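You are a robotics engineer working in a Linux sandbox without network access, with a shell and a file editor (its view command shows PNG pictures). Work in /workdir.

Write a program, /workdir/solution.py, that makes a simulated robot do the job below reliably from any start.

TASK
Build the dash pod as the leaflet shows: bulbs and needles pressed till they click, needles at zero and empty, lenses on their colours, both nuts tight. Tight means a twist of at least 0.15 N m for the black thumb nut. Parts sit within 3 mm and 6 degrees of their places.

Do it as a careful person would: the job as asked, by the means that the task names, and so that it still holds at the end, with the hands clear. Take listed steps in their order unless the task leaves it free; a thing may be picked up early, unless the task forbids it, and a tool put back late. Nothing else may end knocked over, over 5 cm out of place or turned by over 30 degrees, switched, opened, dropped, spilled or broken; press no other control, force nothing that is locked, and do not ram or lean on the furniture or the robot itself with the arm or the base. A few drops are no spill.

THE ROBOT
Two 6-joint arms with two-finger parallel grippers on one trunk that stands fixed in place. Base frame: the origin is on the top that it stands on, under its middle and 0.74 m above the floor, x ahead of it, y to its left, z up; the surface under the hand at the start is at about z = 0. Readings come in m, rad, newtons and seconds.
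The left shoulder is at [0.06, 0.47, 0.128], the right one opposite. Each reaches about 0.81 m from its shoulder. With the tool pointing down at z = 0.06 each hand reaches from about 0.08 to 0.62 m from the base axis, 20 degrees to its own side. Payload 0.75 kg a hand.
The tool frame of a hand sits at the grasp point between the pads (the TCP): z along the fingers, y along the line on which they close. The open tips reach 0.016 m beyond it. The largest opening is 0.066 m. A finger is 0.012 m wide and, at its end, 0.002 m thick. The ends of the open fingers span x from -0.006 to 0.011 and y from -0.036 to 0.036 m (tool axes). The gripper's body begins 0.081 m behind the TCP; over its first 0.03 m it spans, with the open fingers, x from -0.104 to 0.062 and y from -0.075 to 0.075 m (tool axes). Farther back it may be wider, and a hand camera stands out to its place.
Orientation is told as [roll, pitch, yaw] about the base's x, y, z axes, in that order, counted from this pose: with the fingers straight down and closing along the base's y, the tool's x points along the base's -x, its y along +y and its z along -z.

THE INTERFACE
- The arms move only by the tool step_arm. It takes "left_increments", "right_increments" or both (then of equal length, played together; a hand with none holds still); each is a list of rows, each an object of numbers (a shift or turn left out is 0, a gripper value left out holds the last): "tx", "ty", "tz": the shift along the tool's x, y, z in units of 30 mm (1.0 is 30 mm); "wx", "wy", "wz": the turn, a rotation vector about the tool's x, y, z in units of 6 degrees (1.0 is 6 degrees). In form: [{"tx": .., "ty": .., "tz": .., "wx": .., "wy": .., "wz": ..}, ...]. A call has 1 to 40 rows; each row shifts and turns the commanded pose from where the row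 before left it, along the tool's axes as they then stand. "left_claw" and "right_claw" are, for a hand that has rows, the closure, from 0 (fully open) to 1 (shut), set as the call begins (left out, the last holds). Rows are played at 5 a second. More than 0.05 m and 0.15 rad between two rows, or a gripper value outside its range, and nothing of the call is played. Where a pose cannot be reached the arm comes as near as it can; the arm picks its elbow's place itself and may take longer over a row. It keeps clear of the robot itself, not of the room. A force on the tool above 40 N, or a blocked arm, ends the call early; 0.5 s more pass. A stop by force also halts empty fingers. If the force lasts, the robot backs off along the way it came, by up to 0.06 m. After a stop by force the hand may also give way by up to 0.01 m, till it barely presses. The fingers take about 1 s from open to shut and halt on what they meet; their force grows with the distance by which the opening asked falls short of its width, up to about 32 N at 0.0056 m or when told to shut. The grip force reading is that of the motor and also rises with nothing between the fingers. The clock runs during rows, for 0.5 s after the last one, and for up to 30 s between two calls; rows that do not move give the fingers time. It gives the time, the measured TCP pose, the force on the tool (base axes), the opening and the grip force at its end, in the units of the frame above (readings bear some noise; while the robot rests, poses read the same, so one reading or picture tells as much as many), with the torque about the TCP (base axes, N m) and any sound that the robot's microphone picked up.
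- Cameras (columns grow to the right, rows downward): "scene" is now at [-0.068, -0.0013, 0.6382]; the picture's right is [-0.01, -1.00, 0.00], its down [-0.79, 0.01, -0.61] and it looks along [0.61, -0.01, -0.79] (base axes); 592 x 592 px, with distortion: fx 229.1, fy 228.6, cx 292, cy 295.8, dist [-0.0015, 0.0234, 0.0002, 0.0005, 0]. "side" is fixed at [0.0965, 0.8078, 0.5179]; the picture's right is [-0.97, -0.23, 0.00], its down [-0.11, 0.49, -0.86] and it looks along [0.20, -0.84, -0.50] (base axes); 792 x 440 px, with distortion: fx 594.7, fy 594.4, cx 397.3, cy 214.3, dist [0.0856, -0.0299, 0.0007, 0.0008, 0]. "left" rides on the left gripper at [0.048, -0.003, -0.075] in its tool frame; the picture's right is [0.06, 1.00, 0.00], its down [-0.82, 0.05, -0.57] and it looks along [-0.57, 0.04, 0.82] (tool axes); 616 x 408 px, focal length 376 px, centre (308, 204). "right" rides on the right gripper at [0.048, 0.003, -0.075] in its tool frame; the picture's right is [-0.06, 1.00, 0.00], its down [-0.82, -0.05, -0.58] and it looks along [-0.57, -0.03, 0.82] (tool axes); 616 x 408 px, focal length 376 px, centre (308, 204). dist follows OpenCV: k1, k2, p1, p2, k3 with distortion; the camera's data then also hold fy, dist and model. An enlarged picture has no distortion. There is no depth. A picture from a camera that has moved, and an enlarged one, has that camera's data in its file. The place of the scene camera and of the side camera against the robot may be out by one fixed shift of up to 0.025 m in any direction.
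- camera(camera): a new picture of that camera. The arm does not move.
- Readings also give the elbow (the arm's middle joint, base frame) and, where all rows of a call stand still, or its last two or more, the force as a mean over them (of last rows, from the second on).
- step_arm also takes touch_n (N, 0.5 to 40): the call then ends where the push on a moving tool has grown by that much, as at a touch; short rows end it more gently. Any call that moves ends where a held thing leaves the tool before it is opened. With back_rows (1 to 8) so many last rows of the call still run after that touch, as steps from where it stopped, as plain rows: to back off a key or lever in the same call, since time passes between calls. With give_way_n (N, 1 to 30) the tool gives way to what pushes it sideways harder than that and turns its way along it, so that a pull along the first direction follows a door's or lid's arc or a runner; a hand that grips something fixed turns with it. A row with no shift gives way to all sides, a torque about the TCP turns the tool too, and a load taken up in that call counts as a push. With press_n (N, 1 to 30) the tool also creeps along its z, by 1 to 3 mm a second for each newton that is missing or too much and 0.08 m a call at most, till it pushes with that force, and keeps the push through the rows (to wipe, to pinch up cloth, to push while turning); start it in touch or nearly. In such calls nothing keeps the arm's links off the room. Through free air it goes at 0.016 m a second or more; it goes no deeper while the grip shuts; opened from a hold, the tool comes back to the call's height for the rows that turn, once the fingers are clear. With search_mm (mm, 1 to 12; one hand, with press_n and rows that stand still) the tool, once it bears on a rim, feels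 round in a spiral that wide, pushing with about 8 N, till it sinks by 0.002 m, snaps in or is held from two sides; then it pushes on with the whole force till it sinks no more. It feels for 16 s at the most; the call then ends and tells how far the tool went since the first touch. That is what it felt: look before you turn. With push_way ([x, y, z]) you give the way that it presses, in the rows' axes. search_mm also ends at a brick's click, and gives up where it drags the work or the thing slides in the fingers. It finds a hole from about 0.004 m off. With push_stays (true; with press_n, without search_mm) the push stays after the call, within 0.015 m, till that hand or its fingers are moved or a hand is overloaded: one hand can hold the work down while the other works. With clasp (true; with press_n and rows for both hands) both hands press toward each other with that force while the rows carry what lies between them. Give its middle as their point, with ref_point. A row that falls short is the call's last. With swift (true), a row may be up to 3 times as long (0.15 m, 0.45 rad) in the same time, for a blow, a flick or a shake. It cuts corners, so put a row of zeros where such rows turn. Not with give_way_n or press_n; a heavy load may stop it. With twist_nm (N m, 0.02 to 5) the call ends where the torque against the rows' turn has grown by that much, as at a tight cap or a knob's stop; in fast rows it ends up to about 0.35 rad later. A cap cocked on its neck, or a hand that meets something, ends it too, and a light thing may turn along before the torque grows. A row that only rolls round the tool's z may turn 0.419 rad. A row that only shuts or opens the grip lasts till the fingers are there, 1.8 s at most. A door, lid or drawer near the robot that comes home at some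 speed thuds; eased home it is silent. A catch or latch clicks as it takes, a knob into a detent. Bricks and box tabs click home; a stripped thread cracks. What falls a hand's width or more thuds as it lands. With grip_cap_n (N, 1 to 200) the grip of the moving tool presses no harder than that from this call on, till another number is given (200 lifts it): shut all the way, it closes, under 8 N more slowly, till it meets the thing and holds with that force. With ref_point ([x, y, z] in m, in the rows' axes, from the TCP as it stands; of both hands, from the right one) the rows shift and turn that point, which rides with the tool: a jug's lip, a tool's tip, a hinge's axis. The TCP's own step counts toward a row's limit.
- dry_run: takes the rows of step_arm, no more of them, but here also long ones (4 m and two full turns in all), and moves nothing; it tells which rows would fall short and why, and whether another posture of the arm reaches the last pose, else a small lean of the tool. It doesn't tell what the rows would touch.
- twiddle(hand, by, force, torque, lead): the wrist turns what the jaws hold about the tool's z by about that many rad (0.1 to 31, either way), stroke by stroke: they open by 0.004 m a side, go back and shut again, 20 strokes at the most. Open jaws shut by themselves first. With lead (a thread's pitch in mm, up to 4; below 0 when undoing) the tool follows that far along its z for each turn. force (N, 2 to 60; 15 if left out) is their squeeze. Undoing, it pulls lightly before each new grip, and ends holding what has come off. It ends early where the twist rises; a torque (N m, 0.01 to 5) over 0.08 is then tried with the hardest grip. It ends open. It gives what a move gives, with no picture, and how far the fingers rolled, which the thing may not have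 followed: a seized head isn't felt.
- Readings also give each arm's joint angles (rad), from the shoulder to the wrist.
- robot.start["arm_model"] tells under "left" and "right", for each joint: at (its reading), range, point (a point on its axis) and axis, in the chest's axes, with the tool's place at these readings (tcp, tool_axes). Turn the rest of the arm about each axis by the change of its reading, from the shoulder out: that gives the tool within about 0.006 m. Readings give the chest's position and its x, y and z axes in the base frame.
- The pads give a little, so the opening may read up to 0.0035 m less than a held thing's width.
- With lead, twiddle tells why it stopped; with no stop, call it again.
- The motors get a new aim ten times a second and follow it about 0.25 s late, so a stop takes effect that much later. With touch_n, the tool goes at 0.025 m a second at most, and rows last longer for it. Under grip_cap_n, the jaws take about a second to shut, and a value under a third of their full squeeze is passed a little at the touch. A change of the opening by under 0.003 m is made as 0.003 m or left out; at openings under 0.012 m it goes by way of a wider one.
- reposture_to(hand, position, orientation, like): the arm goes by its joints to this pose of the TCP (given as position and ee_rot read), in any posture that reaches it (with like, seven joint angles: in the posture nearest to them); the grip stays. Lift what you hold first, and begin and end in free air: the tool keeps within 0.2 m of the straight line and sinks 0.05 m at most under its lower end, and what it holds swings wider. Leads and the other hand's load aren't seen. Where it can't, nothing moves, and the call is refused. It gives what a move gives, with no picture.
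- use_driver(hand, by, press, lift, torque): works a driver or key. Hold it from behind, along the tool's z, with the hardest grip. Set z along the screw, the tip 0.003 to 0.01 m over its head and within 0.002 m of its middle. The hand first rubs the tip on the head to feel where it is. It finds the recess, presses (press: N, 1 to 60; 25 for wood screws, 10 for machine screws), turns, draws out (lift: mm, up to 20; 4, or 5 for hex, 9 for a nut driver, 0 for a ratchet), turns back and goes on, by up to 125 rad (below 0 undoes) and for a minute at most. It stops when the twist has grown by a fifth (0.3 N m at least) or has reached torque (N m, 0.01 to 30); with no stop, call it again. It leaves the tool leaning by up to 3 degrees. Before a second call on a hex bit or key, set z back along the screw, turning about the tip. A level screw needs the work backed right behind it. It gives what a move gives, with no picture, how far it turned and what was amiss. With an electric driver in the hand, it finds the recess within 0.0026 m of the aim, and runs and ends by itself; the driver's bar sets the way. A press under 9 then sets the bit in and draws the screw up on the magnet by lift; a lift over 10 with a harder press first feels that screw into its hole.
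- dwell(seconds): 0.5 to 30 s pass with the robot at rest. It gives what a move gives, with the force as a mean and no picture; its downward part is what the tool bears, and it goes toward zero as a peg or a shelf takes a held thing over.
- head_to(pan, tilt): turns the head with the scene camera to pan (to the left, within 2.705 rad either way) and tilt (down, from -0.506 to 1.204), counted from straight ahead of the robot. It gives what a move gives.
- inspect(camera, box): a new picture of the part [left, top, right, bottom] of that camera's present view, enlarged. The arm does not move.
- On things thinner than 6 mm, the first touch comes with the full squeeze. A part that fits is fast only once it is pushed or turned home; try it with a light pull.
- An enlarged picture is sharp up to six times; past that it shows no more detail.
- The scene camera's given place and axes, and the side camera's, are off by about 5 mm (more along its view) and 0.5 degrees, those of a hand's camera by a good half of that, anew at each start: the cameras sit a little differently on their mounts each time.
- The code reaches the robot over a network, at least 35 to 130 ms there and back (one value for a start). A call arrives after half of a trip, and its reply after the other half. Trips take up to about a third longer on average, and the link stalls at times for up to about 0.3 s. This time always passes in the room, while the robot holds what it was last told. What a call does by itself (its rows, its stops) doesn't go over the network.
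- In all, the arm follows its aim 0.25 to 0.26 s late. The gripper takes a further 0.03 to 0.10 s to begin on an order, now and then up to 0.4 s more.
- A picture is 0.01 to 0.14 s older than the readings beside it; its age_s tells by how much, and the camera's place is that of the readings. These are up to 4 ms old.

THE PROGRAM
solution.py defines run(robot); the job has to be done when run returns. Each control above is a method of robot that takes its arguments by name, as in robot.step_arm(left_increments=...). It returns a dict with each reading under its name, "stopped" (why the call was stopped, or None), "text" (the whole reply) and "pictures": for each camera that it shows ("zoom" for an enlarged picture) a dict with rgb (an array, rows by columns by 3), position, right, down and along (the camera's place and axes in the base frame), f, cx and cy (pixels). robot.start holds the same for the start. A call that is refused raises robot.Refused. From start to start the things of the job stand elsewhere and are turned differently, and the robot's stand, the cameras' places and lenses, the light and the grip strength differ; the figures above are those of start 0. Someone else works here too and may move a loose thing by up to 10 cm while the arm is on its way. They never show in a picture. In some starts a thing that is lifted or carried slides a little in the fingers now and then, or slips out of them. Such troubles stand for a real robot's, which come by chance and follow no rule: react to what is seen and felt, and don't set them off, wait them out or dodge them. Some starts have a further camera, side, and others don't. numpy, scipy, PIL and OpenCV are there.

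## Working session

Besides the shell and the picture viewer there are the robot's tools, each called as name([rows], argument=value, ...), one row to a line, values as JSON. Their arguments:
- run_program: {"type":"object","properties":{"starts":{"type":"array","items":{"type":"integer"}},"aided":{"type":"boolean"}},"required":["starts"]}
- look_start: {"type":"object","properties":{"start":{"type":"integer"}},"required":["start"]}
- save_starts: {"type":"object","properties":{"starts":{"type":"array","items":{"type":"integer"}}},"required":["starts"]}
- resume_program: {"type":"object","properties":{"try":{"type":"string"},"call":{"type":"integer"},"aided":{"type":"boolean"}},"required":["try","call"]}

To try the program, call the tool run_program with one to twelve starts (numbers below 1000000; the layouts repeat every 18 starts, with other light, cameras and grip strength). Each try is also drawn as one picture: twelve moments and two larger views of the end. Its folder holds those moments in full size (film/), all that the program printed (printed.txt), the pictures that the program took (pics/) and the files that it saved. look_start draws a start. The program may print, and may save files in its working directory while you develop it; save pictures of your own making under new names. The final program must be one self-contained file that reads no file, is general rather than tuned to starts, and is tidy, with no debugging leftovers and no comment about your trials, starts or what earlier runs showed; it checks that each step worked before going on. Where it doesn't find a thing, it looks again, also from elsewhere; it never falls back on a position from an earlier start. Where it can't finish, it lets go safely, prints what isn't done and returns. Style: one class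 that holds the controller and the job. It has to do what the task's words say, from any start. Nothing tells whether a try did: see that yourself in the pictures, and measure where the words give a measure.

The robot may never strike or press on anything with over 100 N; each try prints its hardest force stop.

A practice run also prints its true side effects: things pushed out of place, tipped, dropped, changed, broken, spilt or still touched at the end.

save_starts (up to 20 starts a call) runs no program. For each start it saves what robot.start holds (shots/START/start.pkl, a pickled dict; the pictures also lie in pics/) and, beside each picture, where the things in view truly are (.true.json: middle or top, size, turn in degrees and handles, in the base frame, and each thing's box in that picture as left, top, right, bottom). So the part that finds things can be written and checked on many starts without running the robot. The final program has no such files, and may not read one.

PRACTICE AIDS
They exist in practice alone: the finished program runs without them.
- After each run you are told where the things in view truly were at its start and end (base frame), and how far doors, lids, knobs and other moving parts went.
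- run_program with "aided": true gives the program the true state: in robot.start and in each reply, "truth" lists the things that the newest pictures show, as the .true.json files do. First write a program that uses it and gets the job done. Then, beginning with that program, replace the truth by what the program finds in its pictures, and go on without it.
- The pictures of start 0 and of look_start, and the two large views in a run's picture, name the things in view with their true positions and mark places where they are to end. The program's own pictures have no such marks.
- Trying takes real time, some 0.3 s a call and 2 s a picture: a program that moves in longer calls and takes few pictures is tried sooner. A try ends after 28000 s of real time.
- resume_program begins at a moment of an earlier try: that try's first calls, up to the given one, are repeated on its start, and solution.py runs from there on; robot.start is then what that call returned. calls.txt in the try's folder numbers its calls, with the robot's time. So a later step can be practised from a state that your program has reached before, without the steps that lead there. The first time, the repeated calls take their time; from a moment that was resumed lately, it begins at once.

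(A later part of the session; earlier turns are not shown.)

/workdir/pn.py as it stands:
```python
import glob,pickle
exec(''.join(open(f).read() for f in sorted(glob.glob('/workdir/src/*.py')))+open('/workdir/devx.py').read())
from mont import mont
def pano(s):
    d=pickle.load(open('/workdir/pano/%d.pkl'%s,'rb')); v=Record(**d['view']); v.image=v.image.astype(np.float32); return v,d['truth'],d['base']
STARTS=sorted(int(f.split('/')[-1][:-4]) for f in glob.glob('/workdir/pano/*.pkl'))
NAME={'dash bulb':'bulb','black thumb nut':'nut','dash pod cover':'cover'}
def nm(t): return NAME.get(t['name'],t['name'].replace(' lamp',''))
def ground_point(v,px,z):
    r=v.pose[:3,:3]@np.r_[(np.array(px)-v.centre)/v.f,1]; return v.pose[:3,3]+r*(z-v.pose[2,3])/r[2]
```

View /workdir/tmp/a.png

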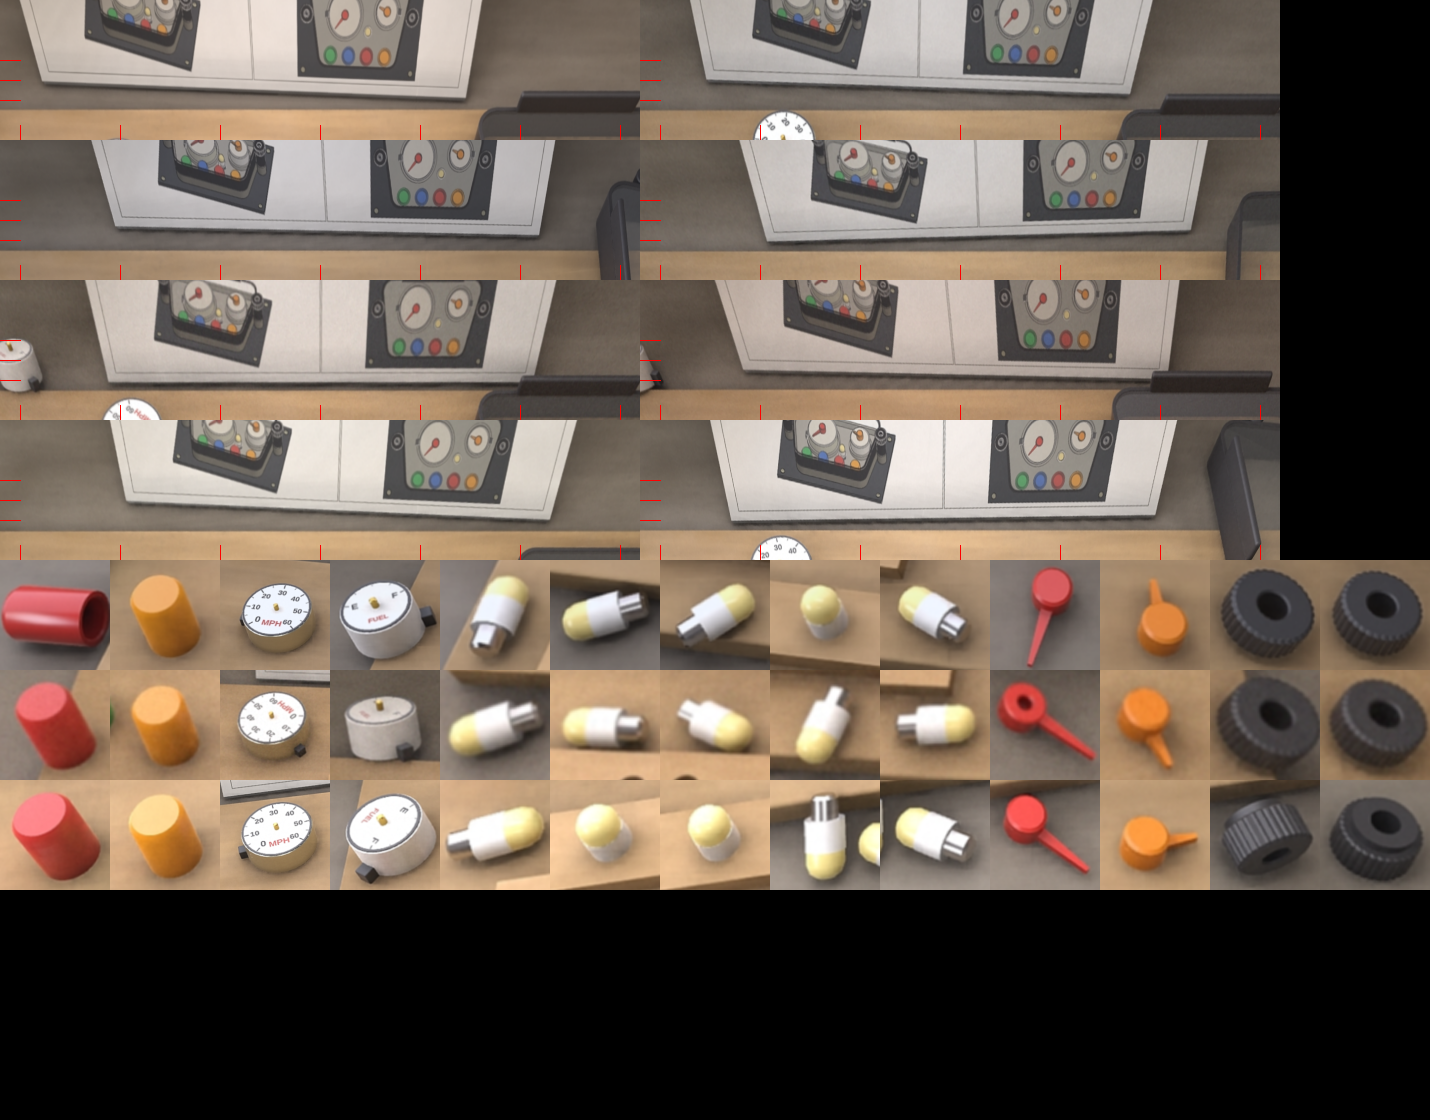

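```bash
cd /workdir && ls && wc -l src/*.py devx.py exp*.py pn.py && cat mk.sh ed.py && cat src/10_geom.py src/11_arm.py src/20_bench.py
```

```text
cal.py
devbase.py
devx.py
ed.py
exp.py
exp_nut.py
fingfit.py
ftfit.py
grid.py
ident.py
kin.py
kinerr.py
kinerr2.py
kinerr3.py
lay.py
m1.py
mk.sh
mont.py
pano
pf1.py
pf2.py
pfit.py
pics
plot.py
pn.py
podfit.py
podfit2.py
podfit3.py
runs
shots
solution.py
src
start0
t.py
t2.py
tmp
vt.py
vv.py
  117 src/10_geom.py
   62 src/11_arm.py
  100 src/20_bench.py
  142 src/30_view.py
   67 src/35_room.py
   66 src/36_grasp.py
  179 src/37_parts.py
  332 src/50_ctrl.py
   84 src/60_plan.py
  173 src/70_hand.py
   74 devx.py
    5 exp.py
   37 exp_nut.py
   10 pn.py
 1448 total
cat src/*.py devx.py exp.py > solution.py
def sub(f,a,b,c=1):
    import glob
    f=glob.glob('/workdir/src/%s*'%f)[0] if f[0].isdigit() else f
    s=open(f).read(); assert a in s,(f,a); open(f,'w').write(s.replace(a,b,c))
def between(f,a,b,new):
    import glob
    f=glob.glob('/workdir/src/%s*'%f)[0] if f[0].isdigit() else f
    s=open(f).read(); i=s.index(a); j=s.index(b,i) if b else len(s); open(f,'w').write(s[:i]+new+s[j:])
"""Builds the dash pod: five bulbs, four lenses, two gauges, two needles, the cover and two nuts.

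Lengths are in mm. Poses are 4 x 4 matrices in the bench frame, whose origin lies on the table
under the middle of the board. Both arms and all cameras are tied to that frame by fitting the
edges of the board and the pod to their pictures.
"""
from types import SimpleNamespace as Record

import cv2
import numpy as np
from scipy.spatial import ConvexHull
from scipy.spatial.transform import Rotation

cv2.setNumThreads(1)


# ---------------------------------------------------------------- geometry

def shift(x=0.0, y=0.0, z=0.0):
    x, y, z = np.broadcast_arrays(x, y, z)
    pose = np.tile(np.eye(4), x.shape + (1, 1))
    pose[..., :3, 3] = np.stack([x, y, z], -1)
    return pose


def spin(axis, angle):
    """Turn about the axis 'x', 'y' or 'z' by an angle (or an array of angles) in radians."""
    i, j = {'x': (1, 2), 'y': (2, 0), 'z': (0, 1)}[axis]
    pose = np.tile(np.eye(4), np.shape(angle) + (1, 1))
    pose[..., i, i] = pose[..., j, j] = np.cos(angle)
    pose[..., j, i] = np.sin(angle)
    pose[..., i, j] = -np.sin(angle)
    return pose


def frame(rotation, position):
    pose = np.eye(4)
    pose[:3, :3], pose[:3, 3] = rotation, position
    return pose


def inverse(pose):
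    return np.linalg.inv(pose)


def carry(pose, points):
    """Points (n x 3) given in the frame of a pose, or of many poses, in the outer frame."""
    return points @ np.swapaxes(pose[..., :3, :3], -1, -2) + pose[..., None, :3, 3]


def nudge(pose, step):
    """Shifts a pose by step[:3] and turns it about its own origin by step[3:], in outer axes."""
    return frame(Rotation.from_rotvec(step[3:]).as_matrix() @ pose[:3, :3], pose[:3, 3] + step[:3])


def gap(start, end):
    """The step that nudges one pose into another."""
    turn = end[..., :3, :3] @ np.swapaxes(start[..., :3, :3], -1, -2)
    return np.concatenate([end[..., :3, 3] - start[..., :3, 3], Rotation.from_matrix(turn).as_rotvec()], -1)


def unit(vector):
    return vector / (np.linalg.norm(vector, axis=-1, keepdims=True) + 1e-12)


def wrap(angle):
    return (angle + np.pi) % (2 * np.pi) - np.pi


# ---------------------------------------------------------------- the arms

DOWN = np.diag([-1.0, 1.0, -1.0, 1.0])
UPPER_ARM, ELBOW_BEND = np.hypot(59.55, 300.0), np.arctan2(59.55, 300.0)
FOREARM, HAND = 300.0, 199.7
JOINT_LOW = np.array([-3.05, -1.81, 0.45, -3.0, 0.25, -3.0])
JOINT_HIGH = np.array([3.05, 1.22, 3.05, 3.0, 2.15, 3.0])
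PARK = np.array([-0.55, -0.7, 2.25, 0.0, 1.45, 0.0])


def links(side, q):
    """Frames of the six joints and the tool in the base frame; side is 1 (left) or -1 (right)."""
    q = np.moveaxis(q, -1, 0)
    waist = shift(60.0, 470.0 * side, 128.0) @ spin('z', -side * q[0])
    shoulder = waist @ spin('y', q[1])
    elbow = shoulder @ shift(59.55, 0.0, 300.0) @ spin('y', q[2])
    forearm = elbow @ shift(z=FOREARM) @ spin('z', -side * q[3])
    wrist = forearm @ spin('y', q[4])
    roll = wrist @ spin('z', -side * q[5])
    return waist, shoulder, elbow, forearm, wrist, roll, roll @ shift(z=HAND)


def forward(side, q):
    return links(side, q)[-1]


def backward(side, tool):
    """Joint angles for tool poses; NaN where out of reach."""
    x, y, z = np.moveaxis(tool[..., :3, 3] - HAND * tool[..., :3, 2] - (60.0, 470.0 * side, 128.0), -1, 0)
    heading, reach = np.arctan2(y, x), np.hypot(x, y)
    cosine = (reach ** 2 + z ** 2 - UPPER_ARM ** 2 - FOREARM ** 2) / (2 * UPPER_ARM * FOREARM)
    elbow = np.arccos(np.where(np.abs(cosine) < 1, cosine, np.nan))
    lift = np.arctan2(reach, z) - np.arctan2(FOREARM * np.sin(elbow), UPPER_ARM + FOREARM * cosine)
    rest = np.swapaxes(spin('z', heading) @ spin('y', lift + elbow), -1, -2) @ tool
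    return np.stack([-side * heading, lift - ELBOW_BEND, elbow + ELBOW_BEND,
                     -side * np.arctan2(rest[..., 1, 2], rest[..., 0, 2]),
                     np.arccos(np.clip(rest[..., 2, 2], -1, 1)),
                     -side * np.arctan2(rest[..., 2, 1], -rest[..., 2, 0])], -1)


def jacobian(side, q):
    """Tool step (mm, rad) for each radian of each joint."""
    *joints, tool = links(side, q)
    axes = [joint[..., :3, 1] if i in (1, 2, 4) else -side * joint[..., :3, 2] for i, joint in enumerate(joints)]
    return np.stack([np.concatenate([np.cross(axis, tool[..., :3, 3] - joint[..., :3, 3]), axis], -1)
                     for axis, joint in zip(axes, joints)], -1)


def gravity_torques(side, q):
    """Torque (N m) that the arm's weight puts on each joint."""
    *joints, tool = links(side, q)
    elbow, wrist = joints[2][..., :3, 3], joints[4][..., :3, 3]
    weights = [(8.0, elbow), (4.4, wrist), (7.4, tool[..., :3, 3] - 90 * tool[..., :3, 2])]
    torques = []
    for i, joint in enumerate(joints):
        axis = joint[..., :3, 1] if i in (1, 2, 4) else -side * joint[..., :3, 2]
        lever = sum(weight * (place - joint[..., :3, 3]) for weight, place in weights[min(max(i - 1, 0), 2):])
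        torques.append((axis[..., 1] * lever[..., 0] - axis[..., 0] * lever[..., 1]) / 1000)
    return np.stack(torques, -1)


# The errors of an arm: where the bench lies (6), joint offsets (6), sag of the joints (6), the
# pose of the hand on the wrist (6), and what is left over in the present posture (6).
ERROR_SPREAD = np.r_[25, 25, 2, 0.002, 0.002, 0.03, [0.04] * 6, 0, 0.002, 0.004, 0.005, 0.005, 0,
                     [1.0] * 3, [0.005] * 3, [0.2] * 3, [0.0008] * 3]


def true_pose(arm, q, errors=None):
    """Where the tool really is, in the bench frame, when the joints read q."""
    errors = arm.errors if errors is None else errors
    bent = q + errors[6:12] + errors[12:18] * gravity_torques(arm.side, q)
    return nudge(np.eye(4), errors[:6]) @ arm.base @ forward(arm.side, bent) @ hand_error(errors)


def hand_error(errors):
    return nudge(np.eye(4), errors[18:24] + errors[24:])


def joints_for(arm, tool):
    """What the joints have to read for the tool to be at these poses of the bench frame."""
    base = nudge(np.eye(4), arm.errors[:6]) @ arm.base
    q = backward(arm.side, inverse(base) @ tool @ inverse(hand_error(arm.errors))) - arm.errors[6:12]
    return q - arm.errors[12:18] * gravity_torques(arm.side, q)


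def in_range(q, margin=0.0):
    """Whether postures keep clear of the joints' ends and of the straight wrist."""
    return np.all((q > JOINT_LOW + margin) & (q < JOINT_HIGH - margin), -1)


# A joint stays behind its aim by a sag and by friction, both of which grow with its load.
STIFFNESS = np.array([43.0, 265.0, 227.0, 10.4, 37.0, 10.4])
PUSH_STIFFNESS = np.array([55.0, 250.0, 220.0, 55.0, 70.0, 30.0])
LAG_GUESS = np.r_[[0.0] * 6, [-0.4] * 6, 0.0018, 0.005, 0.004, 0.0025, 0.0028, 0.0018, [0.3] * 6]
LAG_SPREAD = np.r_[0.0005, 0.003, 0.003, 0.001, 0.001, 0.001, [0.35] * 6,
                   0.0007, 0.003, 0.002, 0.001, 0.001, 0.001, [0.2] * 6]


def lag_terms(side, q, way):
    """The matrix that turns an arm's lag figures into each joint's lag when it moves that way."""
    load = gravity_torques(side, q) / STIFFNESS
    return np.hstack([np.eye(6), np.diag(load), np.diag(way), np.diag(way * np.abs(load))])


def kalman(mean, spread, terms, surprise, noise):
    gain = np.linalg.solve(terms @ spread @ terms.T + noise, terms @ spread).T
    spread = spread - gain @ terms @ spread
    return mean + gain @ surprise, (spread + spread.T) / 2


# ---------------------------------------------------------------- the bench

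BOARD_TOP, POD_FLOOR, SOCKET_TOP, WALL_TOP, STUD_TOP = 12.0, 26.0, 34.0, 38.0, 74.0
SOCKETS = [(-27.0, 51.0), (-27.0, 17.0), (-27.0, -17.0), (-27.0, -51.0), (6.0, -17.0)]
STUDS = [(26.0, 96.0), (26.0, -96.0)]
RINGS = [(32.0, -50.0, 20.2, -np.pi / 2), (26.0, 26.0, 30.2, np.pi / 2)]
RACK_HOLES = [(-100.0, 145.0 + 40 * i) for i in range(5)]
MAP_CORNER, MAP_SHAPE = np.array([-400.0, -650.0]), (800, 1300)


def ring(x, y, radius, count=24, start=0.0, end=2 * np.pi):
    angle = np.linspace(start, end, count + 1)
    return np.c_[x + radius * np.cos(angle), y + radius * np.sin(angle)]


def box(x0, x1, y0, y1):
    return np.array([(x0, y0), (x1, y0), (x1, y1), (x0, y1), (x0, y0)], float)


def pod_outline(inset=0.0):
    """The rounded trapezium of the pod's wall."""
    corners = [(-25.7, -57.8, -180, -100.7), (47.8, -71.7, -100.7, 0), (47.8, 71.7, 0, 100.7), (-25.7, 57.8, 100.7, 180)]
    line = np.vstack([ring(x, y, 18.3 - inset, 6, *np.radians([start, end])) for x, y, start, end in corners])
    return np.vstack([line, line[:1]])


def edge_points(line, z, contrast, spacing):
    """Rows of place, tangent and contrast (1: lighter on the left, -1: darker, 0: either) along a line."""
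    line = np.c_[line, np.full(len(line), z)] if line.shape[1] == 2 else line
    rows = []
    for a, b in zip(line, line[1:]):
        count = max(1, int(np.linalg.norm(b - a) / spacing))
        rows += [np.r_[a + (b - a) * (i + 0.5) / count, unit(b - a), contrast] for i in range(count)]
    return np.array(rows)


def circle_points(x, y, z, radius, contrast, count, start=0.0, end=2 * np.pi):
    angle = start + (end - start) * (np.arange(count) + 0.5) / count
    cos, sin, one = np.cos(angle), np.sin(angle), np.ones(count)
    return np.c_[x + radius * cos, y + radius * sin, z * one, -sin, cos, 0 * one, contrast * one]


def bench_edges():
    edges = [edge_points(box(-139.3, 139.3, -349.3, 349.3), BOARD_TOP, 1, 10),
             edge_points(box(-58.6, 77.7, -112.5, 112.5), 19.8, 0, 7),
             edge_points(box(-112.45, -87.5, 132.5, 317.4), 19.8, 1, 8),
             edge_points(box(-131.1, -112.9, -60.25, 60.25), 12.2, 1, 6),
             edge_points(pod_outline(), WALL_TOP, 1, 5), edge_points(pod_outline(3.5), WALL_TOP, -1, 5)]
    for x, y in SOCKETS:
        edges += [circle_points(x, y, 33.25, 7.5, 0, 16), circle_points(x, y, 32.75, 4.37, -1, 12)]
    edges += [circle_points(x, y, 26.25, 12.37, 0, 24) for x, y in SOCKETS[:4]]
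    for x, y, radius, notch in RINGS:
        edges += [circle_points(x, y, 33.0, radius + wall, contrast, int(1.4 * radius), notch + 0.25, notch + 6.03)
                  for wall, contrast in ((0.0, -1), (3.33, 1))]
    edges += [circle_points(x, y, 38.1, 9.56, 1, 16) for x, y in STUDS]
    edges += [circle_points(x, y, 20.3, 4.2, 1, 10) for x in (-47.95, 68.1) for y in (-103.0, 103.0)]
    edges += [circle_points(x, y, 19.8, 4.4, -1, 10) for x, y in RACK_HOLES]
    return np.vstack(edges)


def paint(heights, outline, top):
    """Sets a height map (one cell to the mm) to a height within an outline."""
    cv2.fillPoly(heights, [np.round((outline - MAP_CORNER)[:, ::-1] * 16).astype(np.int32)], float(top), shift=4)


def height_at(heights, points):
    cell = np.clip(np.rint(points[..., :2] - MAP_CORNER).astype(np.int32), 0, np.array(MAP_SHAPE) - 1)
    return heights[cell[..., 0], cell[..., 1]]


def bench_heights():
    heights = np.zeros(MAP_SHAPE, np.float32)
    shapes = [(box(-139, 139, -349, 349), BOARD_TOP), (box(-112, -88, 133, 317), 19.8), (box(-70, 88, -30, 30), 19.8),
              (box(-16, 35, -123, 123), 19.8), (box(-58, 77, -112, 112), 19.8),
              (pod_outline(0.4), WALL_TOP), (pod_outline(3.6), POD_FLOOR)]
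    for x, y, radius, _ in RINGS:
        shapes += [(ring(x, y, radius + 2.9, 48), 33.0), (ring(x, y, radius, 48), POD_FLOOR)]
    for x, y in SOCKETS:
        shapes += [(ring(x, y, 7.0), 33.25), (ring(x, y, 4.6), POD_FLOOR)]
    for x, y in STUDS:
        shapes += [(ring(x, y, 9.0), WALL_TOP), (ring(x, y, 4.0), STUD_TOP)]
    for outline, top in shapes:
        paint(heights, outline, top)
    return heights


def surroundings(base):
    """The height map of the bench with the leaflet behind it and the robot's mast and feet."""
    heights = BENCH_HEIGHTS.copy()
    for x in range(152, 320, 4):
        paint(heights, box(x, 399, -330, 330), min(1.9 * (x - 148), 300))
    for x, y, radius, top in ((0, 0, 52, 25), (0, 0, 34, 700), (60, 470, 108, 22), (60, 470, 70, 200),
                              (60, -470, 108, 22), (60, -470, 70, 200)):
        paint(heights, ring(*carry(base, np.array([[x, y, 0.0]]))[0, :2], radius), top)
    return heights


BENCH_EDGES, BENCH_HEIGHTS = bench_edges(), bench_heights()
```

```bash
cd /workdir && cat src/30_view.py src/35_room.py src/36_grasp.py
```

```text
# ---------------------------------------------------------------- pictures

# Corners of a finger in the tool frame, y counted from its pad outward.
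FINGER = np.array([(8.4, -0.1, 15.9), (-1.7, -0.1, 15.9), (8.4, 1.55, 15.9), (-1.7, 1.55, 15.9),
                   (16.2, 4.0, -25), (-16.1, 4.0, -25), (16.2, 20.5, -25), (-16.1, 20.5, -25),
                   (28.0, 6.0, -45), (-25.0, 6.0, -45), (28.0, 26.0, -45), (-25.0, 26.0, -45),
                   (28.0, 6.0, -62), (-28.0, 6.0, -62), (28.0, 26.0, -62), (-28.0, 26.0, -62)])


def on_fingers(points, width):
    """Points given from a pad outward, on each of the two fingers."""
    return [(points + (0, width / 2, 0)) * (1, way, 1) for way in (1, -1)]


def finger_edges(width):
    """The edges by which the dark fingers stand out in the picture of their own hand's camera."""
    near, far, outer = FINGER[:3]
    lines = np.array([(outer + 0.55 * (FINGER[6] - outer), outer + 0.03 * (FINGER[6] - outer)),
                      (near + 0.1 * (far - near), near + 0.9 * (far - near)),
                      (far + 0.03 * (FINGER[5] - far), far + 0.7 * (FINGER[5] - far))])
    return np.vstack([edge_points(line, None, contrast, 0.7)
                      for finger, contrast in zip(on_fingers(lines, width), (-1, 1)) for line in finger])


def given_pose(picture):
    axes = np.array([picture['right'], picture['down'], picture['along']]).T
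    return frame(Rotation.from_matrix(axes).as_matrix(), np.array(picture['position']) * 1000)


def make_view(picture, pose):
    image = cv2.GaussianBlur(np.asarray(picture['rgb'], np.float32), (0, 0), 0.7)
    return Record(image=image, pose=pose, f=picture['f'], centre=np.array([picture['cx'], picture['cy']]) - 0.5,
                  covered=np.zeros(image.shape[:2], np.uint8))


def project(view, points):
    local = (points - view.pose[:3, 3]) @ view.pose[:3, :3]
    return view.centre + view.f * local[..., :2] / np.maximum(local[..., 2:], 1.0)


def cover_up(view, points, margin):
    """Marks the part of a view that is hidden by the solid with these corners."""
    hull = cv2.convexHull(np.clip(project(view, points), -9000, 9000).astype(np.int32))
    cv2.fillConvexPoly(view.covered, hull, 1)
    cv2.polylines(view.covered, [hull], True, 1, max(1, int(2 * margin)))


def sample(image, pixels):
    flat = pixels.reshape(-1, 2).astype(np.float32)
    padded = np.vstack([flat, np.zeros((-len(flat) % 256, 2), np.float32)]).reshape(-1, 256, 2)
    values = cv2.remap(image, padded, None, cv2.INTER_LINEAR, borderMode=cv2.BORDER_REPLICATE)
    return values.reshape(-1, *image.shape[2:])[:len(flat)].reshape(pixels.shape[:-1] + image.shape[2:])


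def in_picture(view, points):
    pixels, size = project(view, points), np.array(view.covered.shape[::-1])
    cell = np.clip(pixels, 0, size - 1).astype(np.int32)
    return np.all((pixels > 4) & (pixels < size - 5), -1) & (view.covered[cell[..., 1], cell[..., 0]] == 0)


def unhidden(view, points, heights):
    """Whether nothing on the height map stands between points and the camera."""
    rise = np.r_[np.arange(1.5, 20, 0.8), np.arange(20, 76, 2.0)]
    ray = view.pose[:3, 3] - points
    share = np.minimum(rise / np.maximum(ray[:, 2:], 1.0), 1.0)
    track = points[:, None] + ray[:, None] * share[..., None]
    return np.all(height_at(heights, track) < track[..., 2], 1)


def find_edges(view, edges, reach):
    """For points of a model: the nearby edge in the picture, its normal, and how clear it is."""
    pixels = project(view, edges[:, :3])
    along = unit(project(view, edges[:, :3] + 0.1 * edges[:, 3:6]) - pixels)
    normal = np.c_[along[:, 1], -along[:, 0]]
    steps = np.arange(-reach - 1.5, reach + 1.6, 0.5)
    track = pixels[:, None] + normal[:, None] * steps[:, None]
    profile = sum(sample(view.image, track + k * along[:, None]) for k in (-1, 0, 1)) / 3
    slope = profile[:, 2:] - profile[:, :-2]
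    strength = np.sqrt((slope ** 2).mean(2)) * (edges[:, 6:] * slope.sum(2) >= 0)
    before, here, after, steps = strength[:, :-2], strength[:, 1:-1], strength[:, 2:], steps[2:-2]
    score = ((here >= before) & (here > after)) * np.minimum(here, 12 + reach ** 2 / 8) * np.exp(-0.5 * (steps / (0.8 * reach)) ** 2)
    best = np.arange(len(edges)), score.argmax(1)
    peak = np.clip(0.5 * (before[best] - after[best]) / (before[best] - 2 * here[best] + after[best] - 1e-6), -1, 1)
    found = pixels + normal * (steps[best[1]] + 0.5 * peak)[:, None]
    return found, normal, np.clip((here[best] - 2.5) / 8, 0, 1) * (score[best] > 0)


def pixel_terms(view, points, normal, pivot):
    """How far points go along their normals in the picture when they are nudged about a pivot."""
    local = (points - view.pose[:3, 3]) @ view.pose[:3, :3]
    slope = np.c_[normal, -(normal * local[:, :2]).sum(1) / local[:, 2]] * view.f / local[:, 2:] @ view.pose[:3, :3].T
    return np.c_[slope, np.cross(points - pivot, slope)]


def fit_camera(view, edges, heights, spread, reaches):
    """Moves a view's camera till known edges lie on the picture's.

    Returns the share of the edges that were met and the information that they give on its pose.
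    """
    guess, prior = view.pose, np.linalg.inv(spread)
    for reach in reaches:
        shown = edges[in_picture(view, edges[:, :3])]
        shown = shown if heights is None else shown[unhidden(view, shown[:, :3], heights)]
        if len(shown) < 20:
            view.pose = guess
            return 0.0, None
        found, normal, clear = find_edges(view, shown, reach)
        for _ in range(3):
            miss = ((found - project(view, shown[:, :3])) * normal).sum(1)
            weight = clear / (1 + (miss / (0.25 * reach)) ** 2) ** 2
            terms = -pixel_terms(view, shown[:, :3], normal, view.pose[:3, 3])
            information = terms.T @ (terms * weight[:, None])
            pull = terms.T @ (weight * miss) + prior @ gap(view.pose, guess)
            view.pose = nudge(view.pose, np.linalg.solve(information + prior, pull))
    return float((clear * (np.abs(miss) < 0.4 * reach)).mean()), information


def search_bench(view, reach, turn):
    """The shift and turn of the bench, from where a view expects it, that fits the picture best."""
    cell, span = 2.0, int(reach / 2.0)
    edges = BENCH_EDGES[(BENCH_EDGES[:, 6] != 0) & (np.abs(BENCH_EDGES[:, 1]) < 140)]
    x, y = np.meshgrid(*[np.arange(-span - 110, span + 111) * cell] * 2, indexing='ij')
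    plane = np.stack([x, y, np.full(x.shape, WALL_TOP)], -1)
    blurred = cv2.GaussianBlur(view.image.mean(2), (0, 0), 0.4 * cell * view.f / np.linalg.norm(view.pose[:3, 3]))
    slopes = np.array(np.gradient(sample(blurred, project(view, plane))))
    slopes = (slopes / (np.linalg.norm(slopes, axis=0) + 5) * in_picture(view, plane)).astype(np.float32)
    windows = np.lib.stride_tricks.sliding_window_view(slopes, (2 * span + 1,) * 2, axis=(1, 2))
    eye, best = view.pose[:3, 3], (-np.inf, None)
    for angle in np.arange(-turn, turn + 1e-6, 0.025):
        for scale in (0.94, 0.97, 1.0, 1.03, 1.06):
            points = carry(spin('z', angle), edges[:, :3])
            points = eye + (points - eye) * (eye[2] - WALL_TOP) / (eye[2] - points[:, 2:])
            cells = np.clip(np.rint(points[:, :2] * scale / cell).astype(int) + 110, 0, 220)
            normals = (carry(spin('z', angle + np.pi / 2), edges[:, 3:6]) * edges[:, 6:]).astype(np.float32)
            score = sum(normal[0] * windows[0, i, j] + normal[1] * windows[1, i, j]
                        for normal, (i, j) in zip(normals, cells))
            if score.max() > best[0]:
                place = np.r_[(np.array(np.unravel_index(score.argmax(), score.shape)) - span) * cell, WALL_TOP]
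                best = score.max(), shift(*eye + (place - eye) / scale) @ shift(z=-WALL_TOP) @ spin('z', angle)
    return best[1]


# ---------------------------------------------------------------- room for the hand

MARGINS = (1, 2, 3, 5, 8, 12)


def box_skin(low, high, spacing):
    """Points over the surface of a box."""
    axes = [np.linspace(a, b, int(np.ceil((b - a) / spacing)) + 1) for a, b in zip(low, high)]
    grid = np.stack(np.meshgrid(*axes), -1).reshape(-1, 3)
    return grid[np.any((grid == low) | (grid == high), 1)]


def finger_skin(levels, spacing):
    """Points round a finger at these distances along it."""
    corners, rings = FINGER.reshape(-1, 4, 3)[::-1], []
    for z in levels:
        x1, y0, x0, y1 = [np.interp(z, corners[:, 0, 2], corners[:, i, j]) for i, j in ((0, 0), (0, 1), (3, 0), (3, 1))]
        skin = box_skin((x0, y0, z), (x1, y1, z), spacing)
        rings.append(skin[np.any((skin[:, :2] == (x0, y0)) | (skin[:, :2] == (x1, y1)), 1)])
    return np.vstack(rings)


FINGER_END = finger_skin([15.9, 13, 10, 6, 2, -3, -8, -14, -20, -27], 5.0)
FINGER_ROOT = finger_skin([-36, -46, -62, -80], 18.0)
HAND_BODY = np.vstack([box_skin((-34, -75, -112), (34, 75, -81), 20), box_skin((34, -14, -95), (62, 14, -70), 28),
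                       box_skin((-104, -26, -140), (-34, 26, -92), 20), box_skin((-34, -30, -235), (34, 30, -112), 34)])


def widen(heights):
    """The height map with everything on it grown sideways by each of the margins."""
    kernels = [np.ones((3, 3), np.uint8), cv2.getStructuringElement(cv2.MORPH_CROSS, (3, 3))]
    grown = {}
    for margin in range(1, MARGINS[-1] + 1):
        heights = cv2.dilate(heights, kernels[margin % 2])
        if margin in MARGINS:
            grown[margin] = heights
    return grown


def headroom(heights, tools, points):
    """How high the lowest of these points of a tool stays over a height map."""
    points = carry(tools.astype(np.float32), points.astype(np.float32))
    return (points[..., 2] - height_at(heights, points)).min(-1)


def bulk(width):
    return np.vstack([HAND_BODY, *on_fingers(FINGER_ROOT, width)])


def room(grown, tools, width):
    """The margin (mm) that a hand keeps from all things at each of these poses; 0 where it has none."""
    margins = np.zeros(len(tools))
    fingers = np.vstack(on_fingers(FINGER_END, width))
    alive = np.flatnonzero(headroom(grown[1], tools, fingers) > 0.5)
    alive = alive[headroom(grown[8], tools[alive], bulk(width)) > 4]
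    for margin in MARGINS[:-1]:
        alive = alive[headroom(grown[margin], tools[alive], fingers) > 0.5]
        margins[alive] = margin
    return margins


def aloft(grown, tools, width, load=np.zeros((0, 3))):
    """How high a hand and its load stay over everything near them."""
    points = np.vstack([bulk(width), *on_fingers(FINGER_END[::3], width), load])
    return headroom(grown[12], tools, points)


# ---------------------------------------------------------------- grasps

TIP, PAD_MIDDLE, PLAY = 15.9, 3.4, 3.0
TURNS = np.radians(np.arange(0, 360, 15))
LEANS = np.radians([0, 180] + [lean * way for lean in (10, 20, 30, 38, 45, 52, 70, 90, 110, 128, 142, 160) for way in (1, -1)])
LEAN_LIMITS = np.radians([-52, 39])
PAD = shift(PAD_MIDDLE, 0.0, TIP - 3)


def opening(kind):
    """How wide the fingers stand before they take a part and after they let it go."""
    return min(66.0, max(kind.width + 2 * PLAY, 14.0))


def grasp_table(kind):
    """Tool poses in a part's frame, by turn about its axis and by variant, and how poorly each holds it."""
    low, high = kind.band
    heights = np.linspace(low + 2.5, high - 2.5, 3 if high - low < 15 else 4)
    lean, height, depth = (values.ravel() for values in np.meshgrid(LEANS, heights, (1.5, 4.5), indexing='ij'))
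    across = np.where((lean == 0) & (kind.name == 'nut'), 0.0, PAD_MIDDLE)
    variants = shift(z=height) @ spin('y', lean) @ DOWN @ shift(-across, 0.0, depth - TIP)
    line = carry(inverse(variants), np.linspace((0, 0, low), (0, 0, high), int(2 * (high - low))))
    back = TIP - line[..., 2]
    touch = 0.5 * ((back > 0) & (back < 12) & (np.abs(line[..., 0] - PAD_MIDDLE) < 5 + 0.2 * back)).sum(1)
    costs = np.where(touch >= 4, 12 / np.maximum(touch, 1), np.inf) + 0.1 * (4.5 - depth)
    grasps = shift(*kind.pivot) @ spin('z', TURNS)[:, None] @ variants
    costs = np.tile(costs, (len(TURNS), 1))
    if kind.name == 'cover':
        costs[np.abs(np.cos(TURNS)) > 0.01] = np.inf
        costs[:, np.cos(lean) < 0] = np.inf
    fingers = np.vstack([finger for width in (opening(kind), kind.width + 1) for finger in on_fingers(FINGER_END[::2], width)])
    for piece in kind.pieces:
        if piece.corners[:, 0].max() > kind.width / 2 + 1 and piece.corners[:, 2].max() < 31:
            for turn in range(len(TURNS)):
                alive = np.flatnonzero(np.isfinite(costs[turn]))
                gaps = outside(piece.planes, carry(grasps[turn, alive], fingers)).min(1, initial=9.0)
                costs[turn, alive] += np.where(gaps > 1.0, 1.5 / np.maximum(gaps, 1.0), np.inf)
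    return grasps, costs


def lean_of(grasps):
    """The angle, about the line on which the fingers close, between a tool and a part's axis."""
    return np.arctan2(grasps[..., 2, 0], -grasps[..., 2, 2])


def level(kind, pose):
    """A round part's pose, turned about its own axis till its y axis lies level."""
    return pose @ spin('z', kind.round * np.arctan2(pose[2, 1], pose[2, 0]))


def pinched(kind, grip):
    """How a part ends in the hand, once the fingers have squared and centred it."""
    middle = shift(*kind.pivot, np.mean(kind.band))
    pose = grip @ middle
    if kind.name == 'cover':
        turn = np.cross(pose[:3, 0], (0, np.sign(pose[1, 0]), 0))
    else:
        turn = np.cross(pose[:3, 2], unit(pose[:3, 2] * (1, 0, 1)))
    return nudge(pose, np.r_[0, -pose[1, 3], 0, turn]) @ inverse(middle)


def raised(tool, height):
    """A tool's pose drawn up by a height, along the faces of its fingers."""
    return shift(*height * unit(np.array([0, 0, 1.0]) - tool[2, 1] * tool[:3, 1])) @ tool
```

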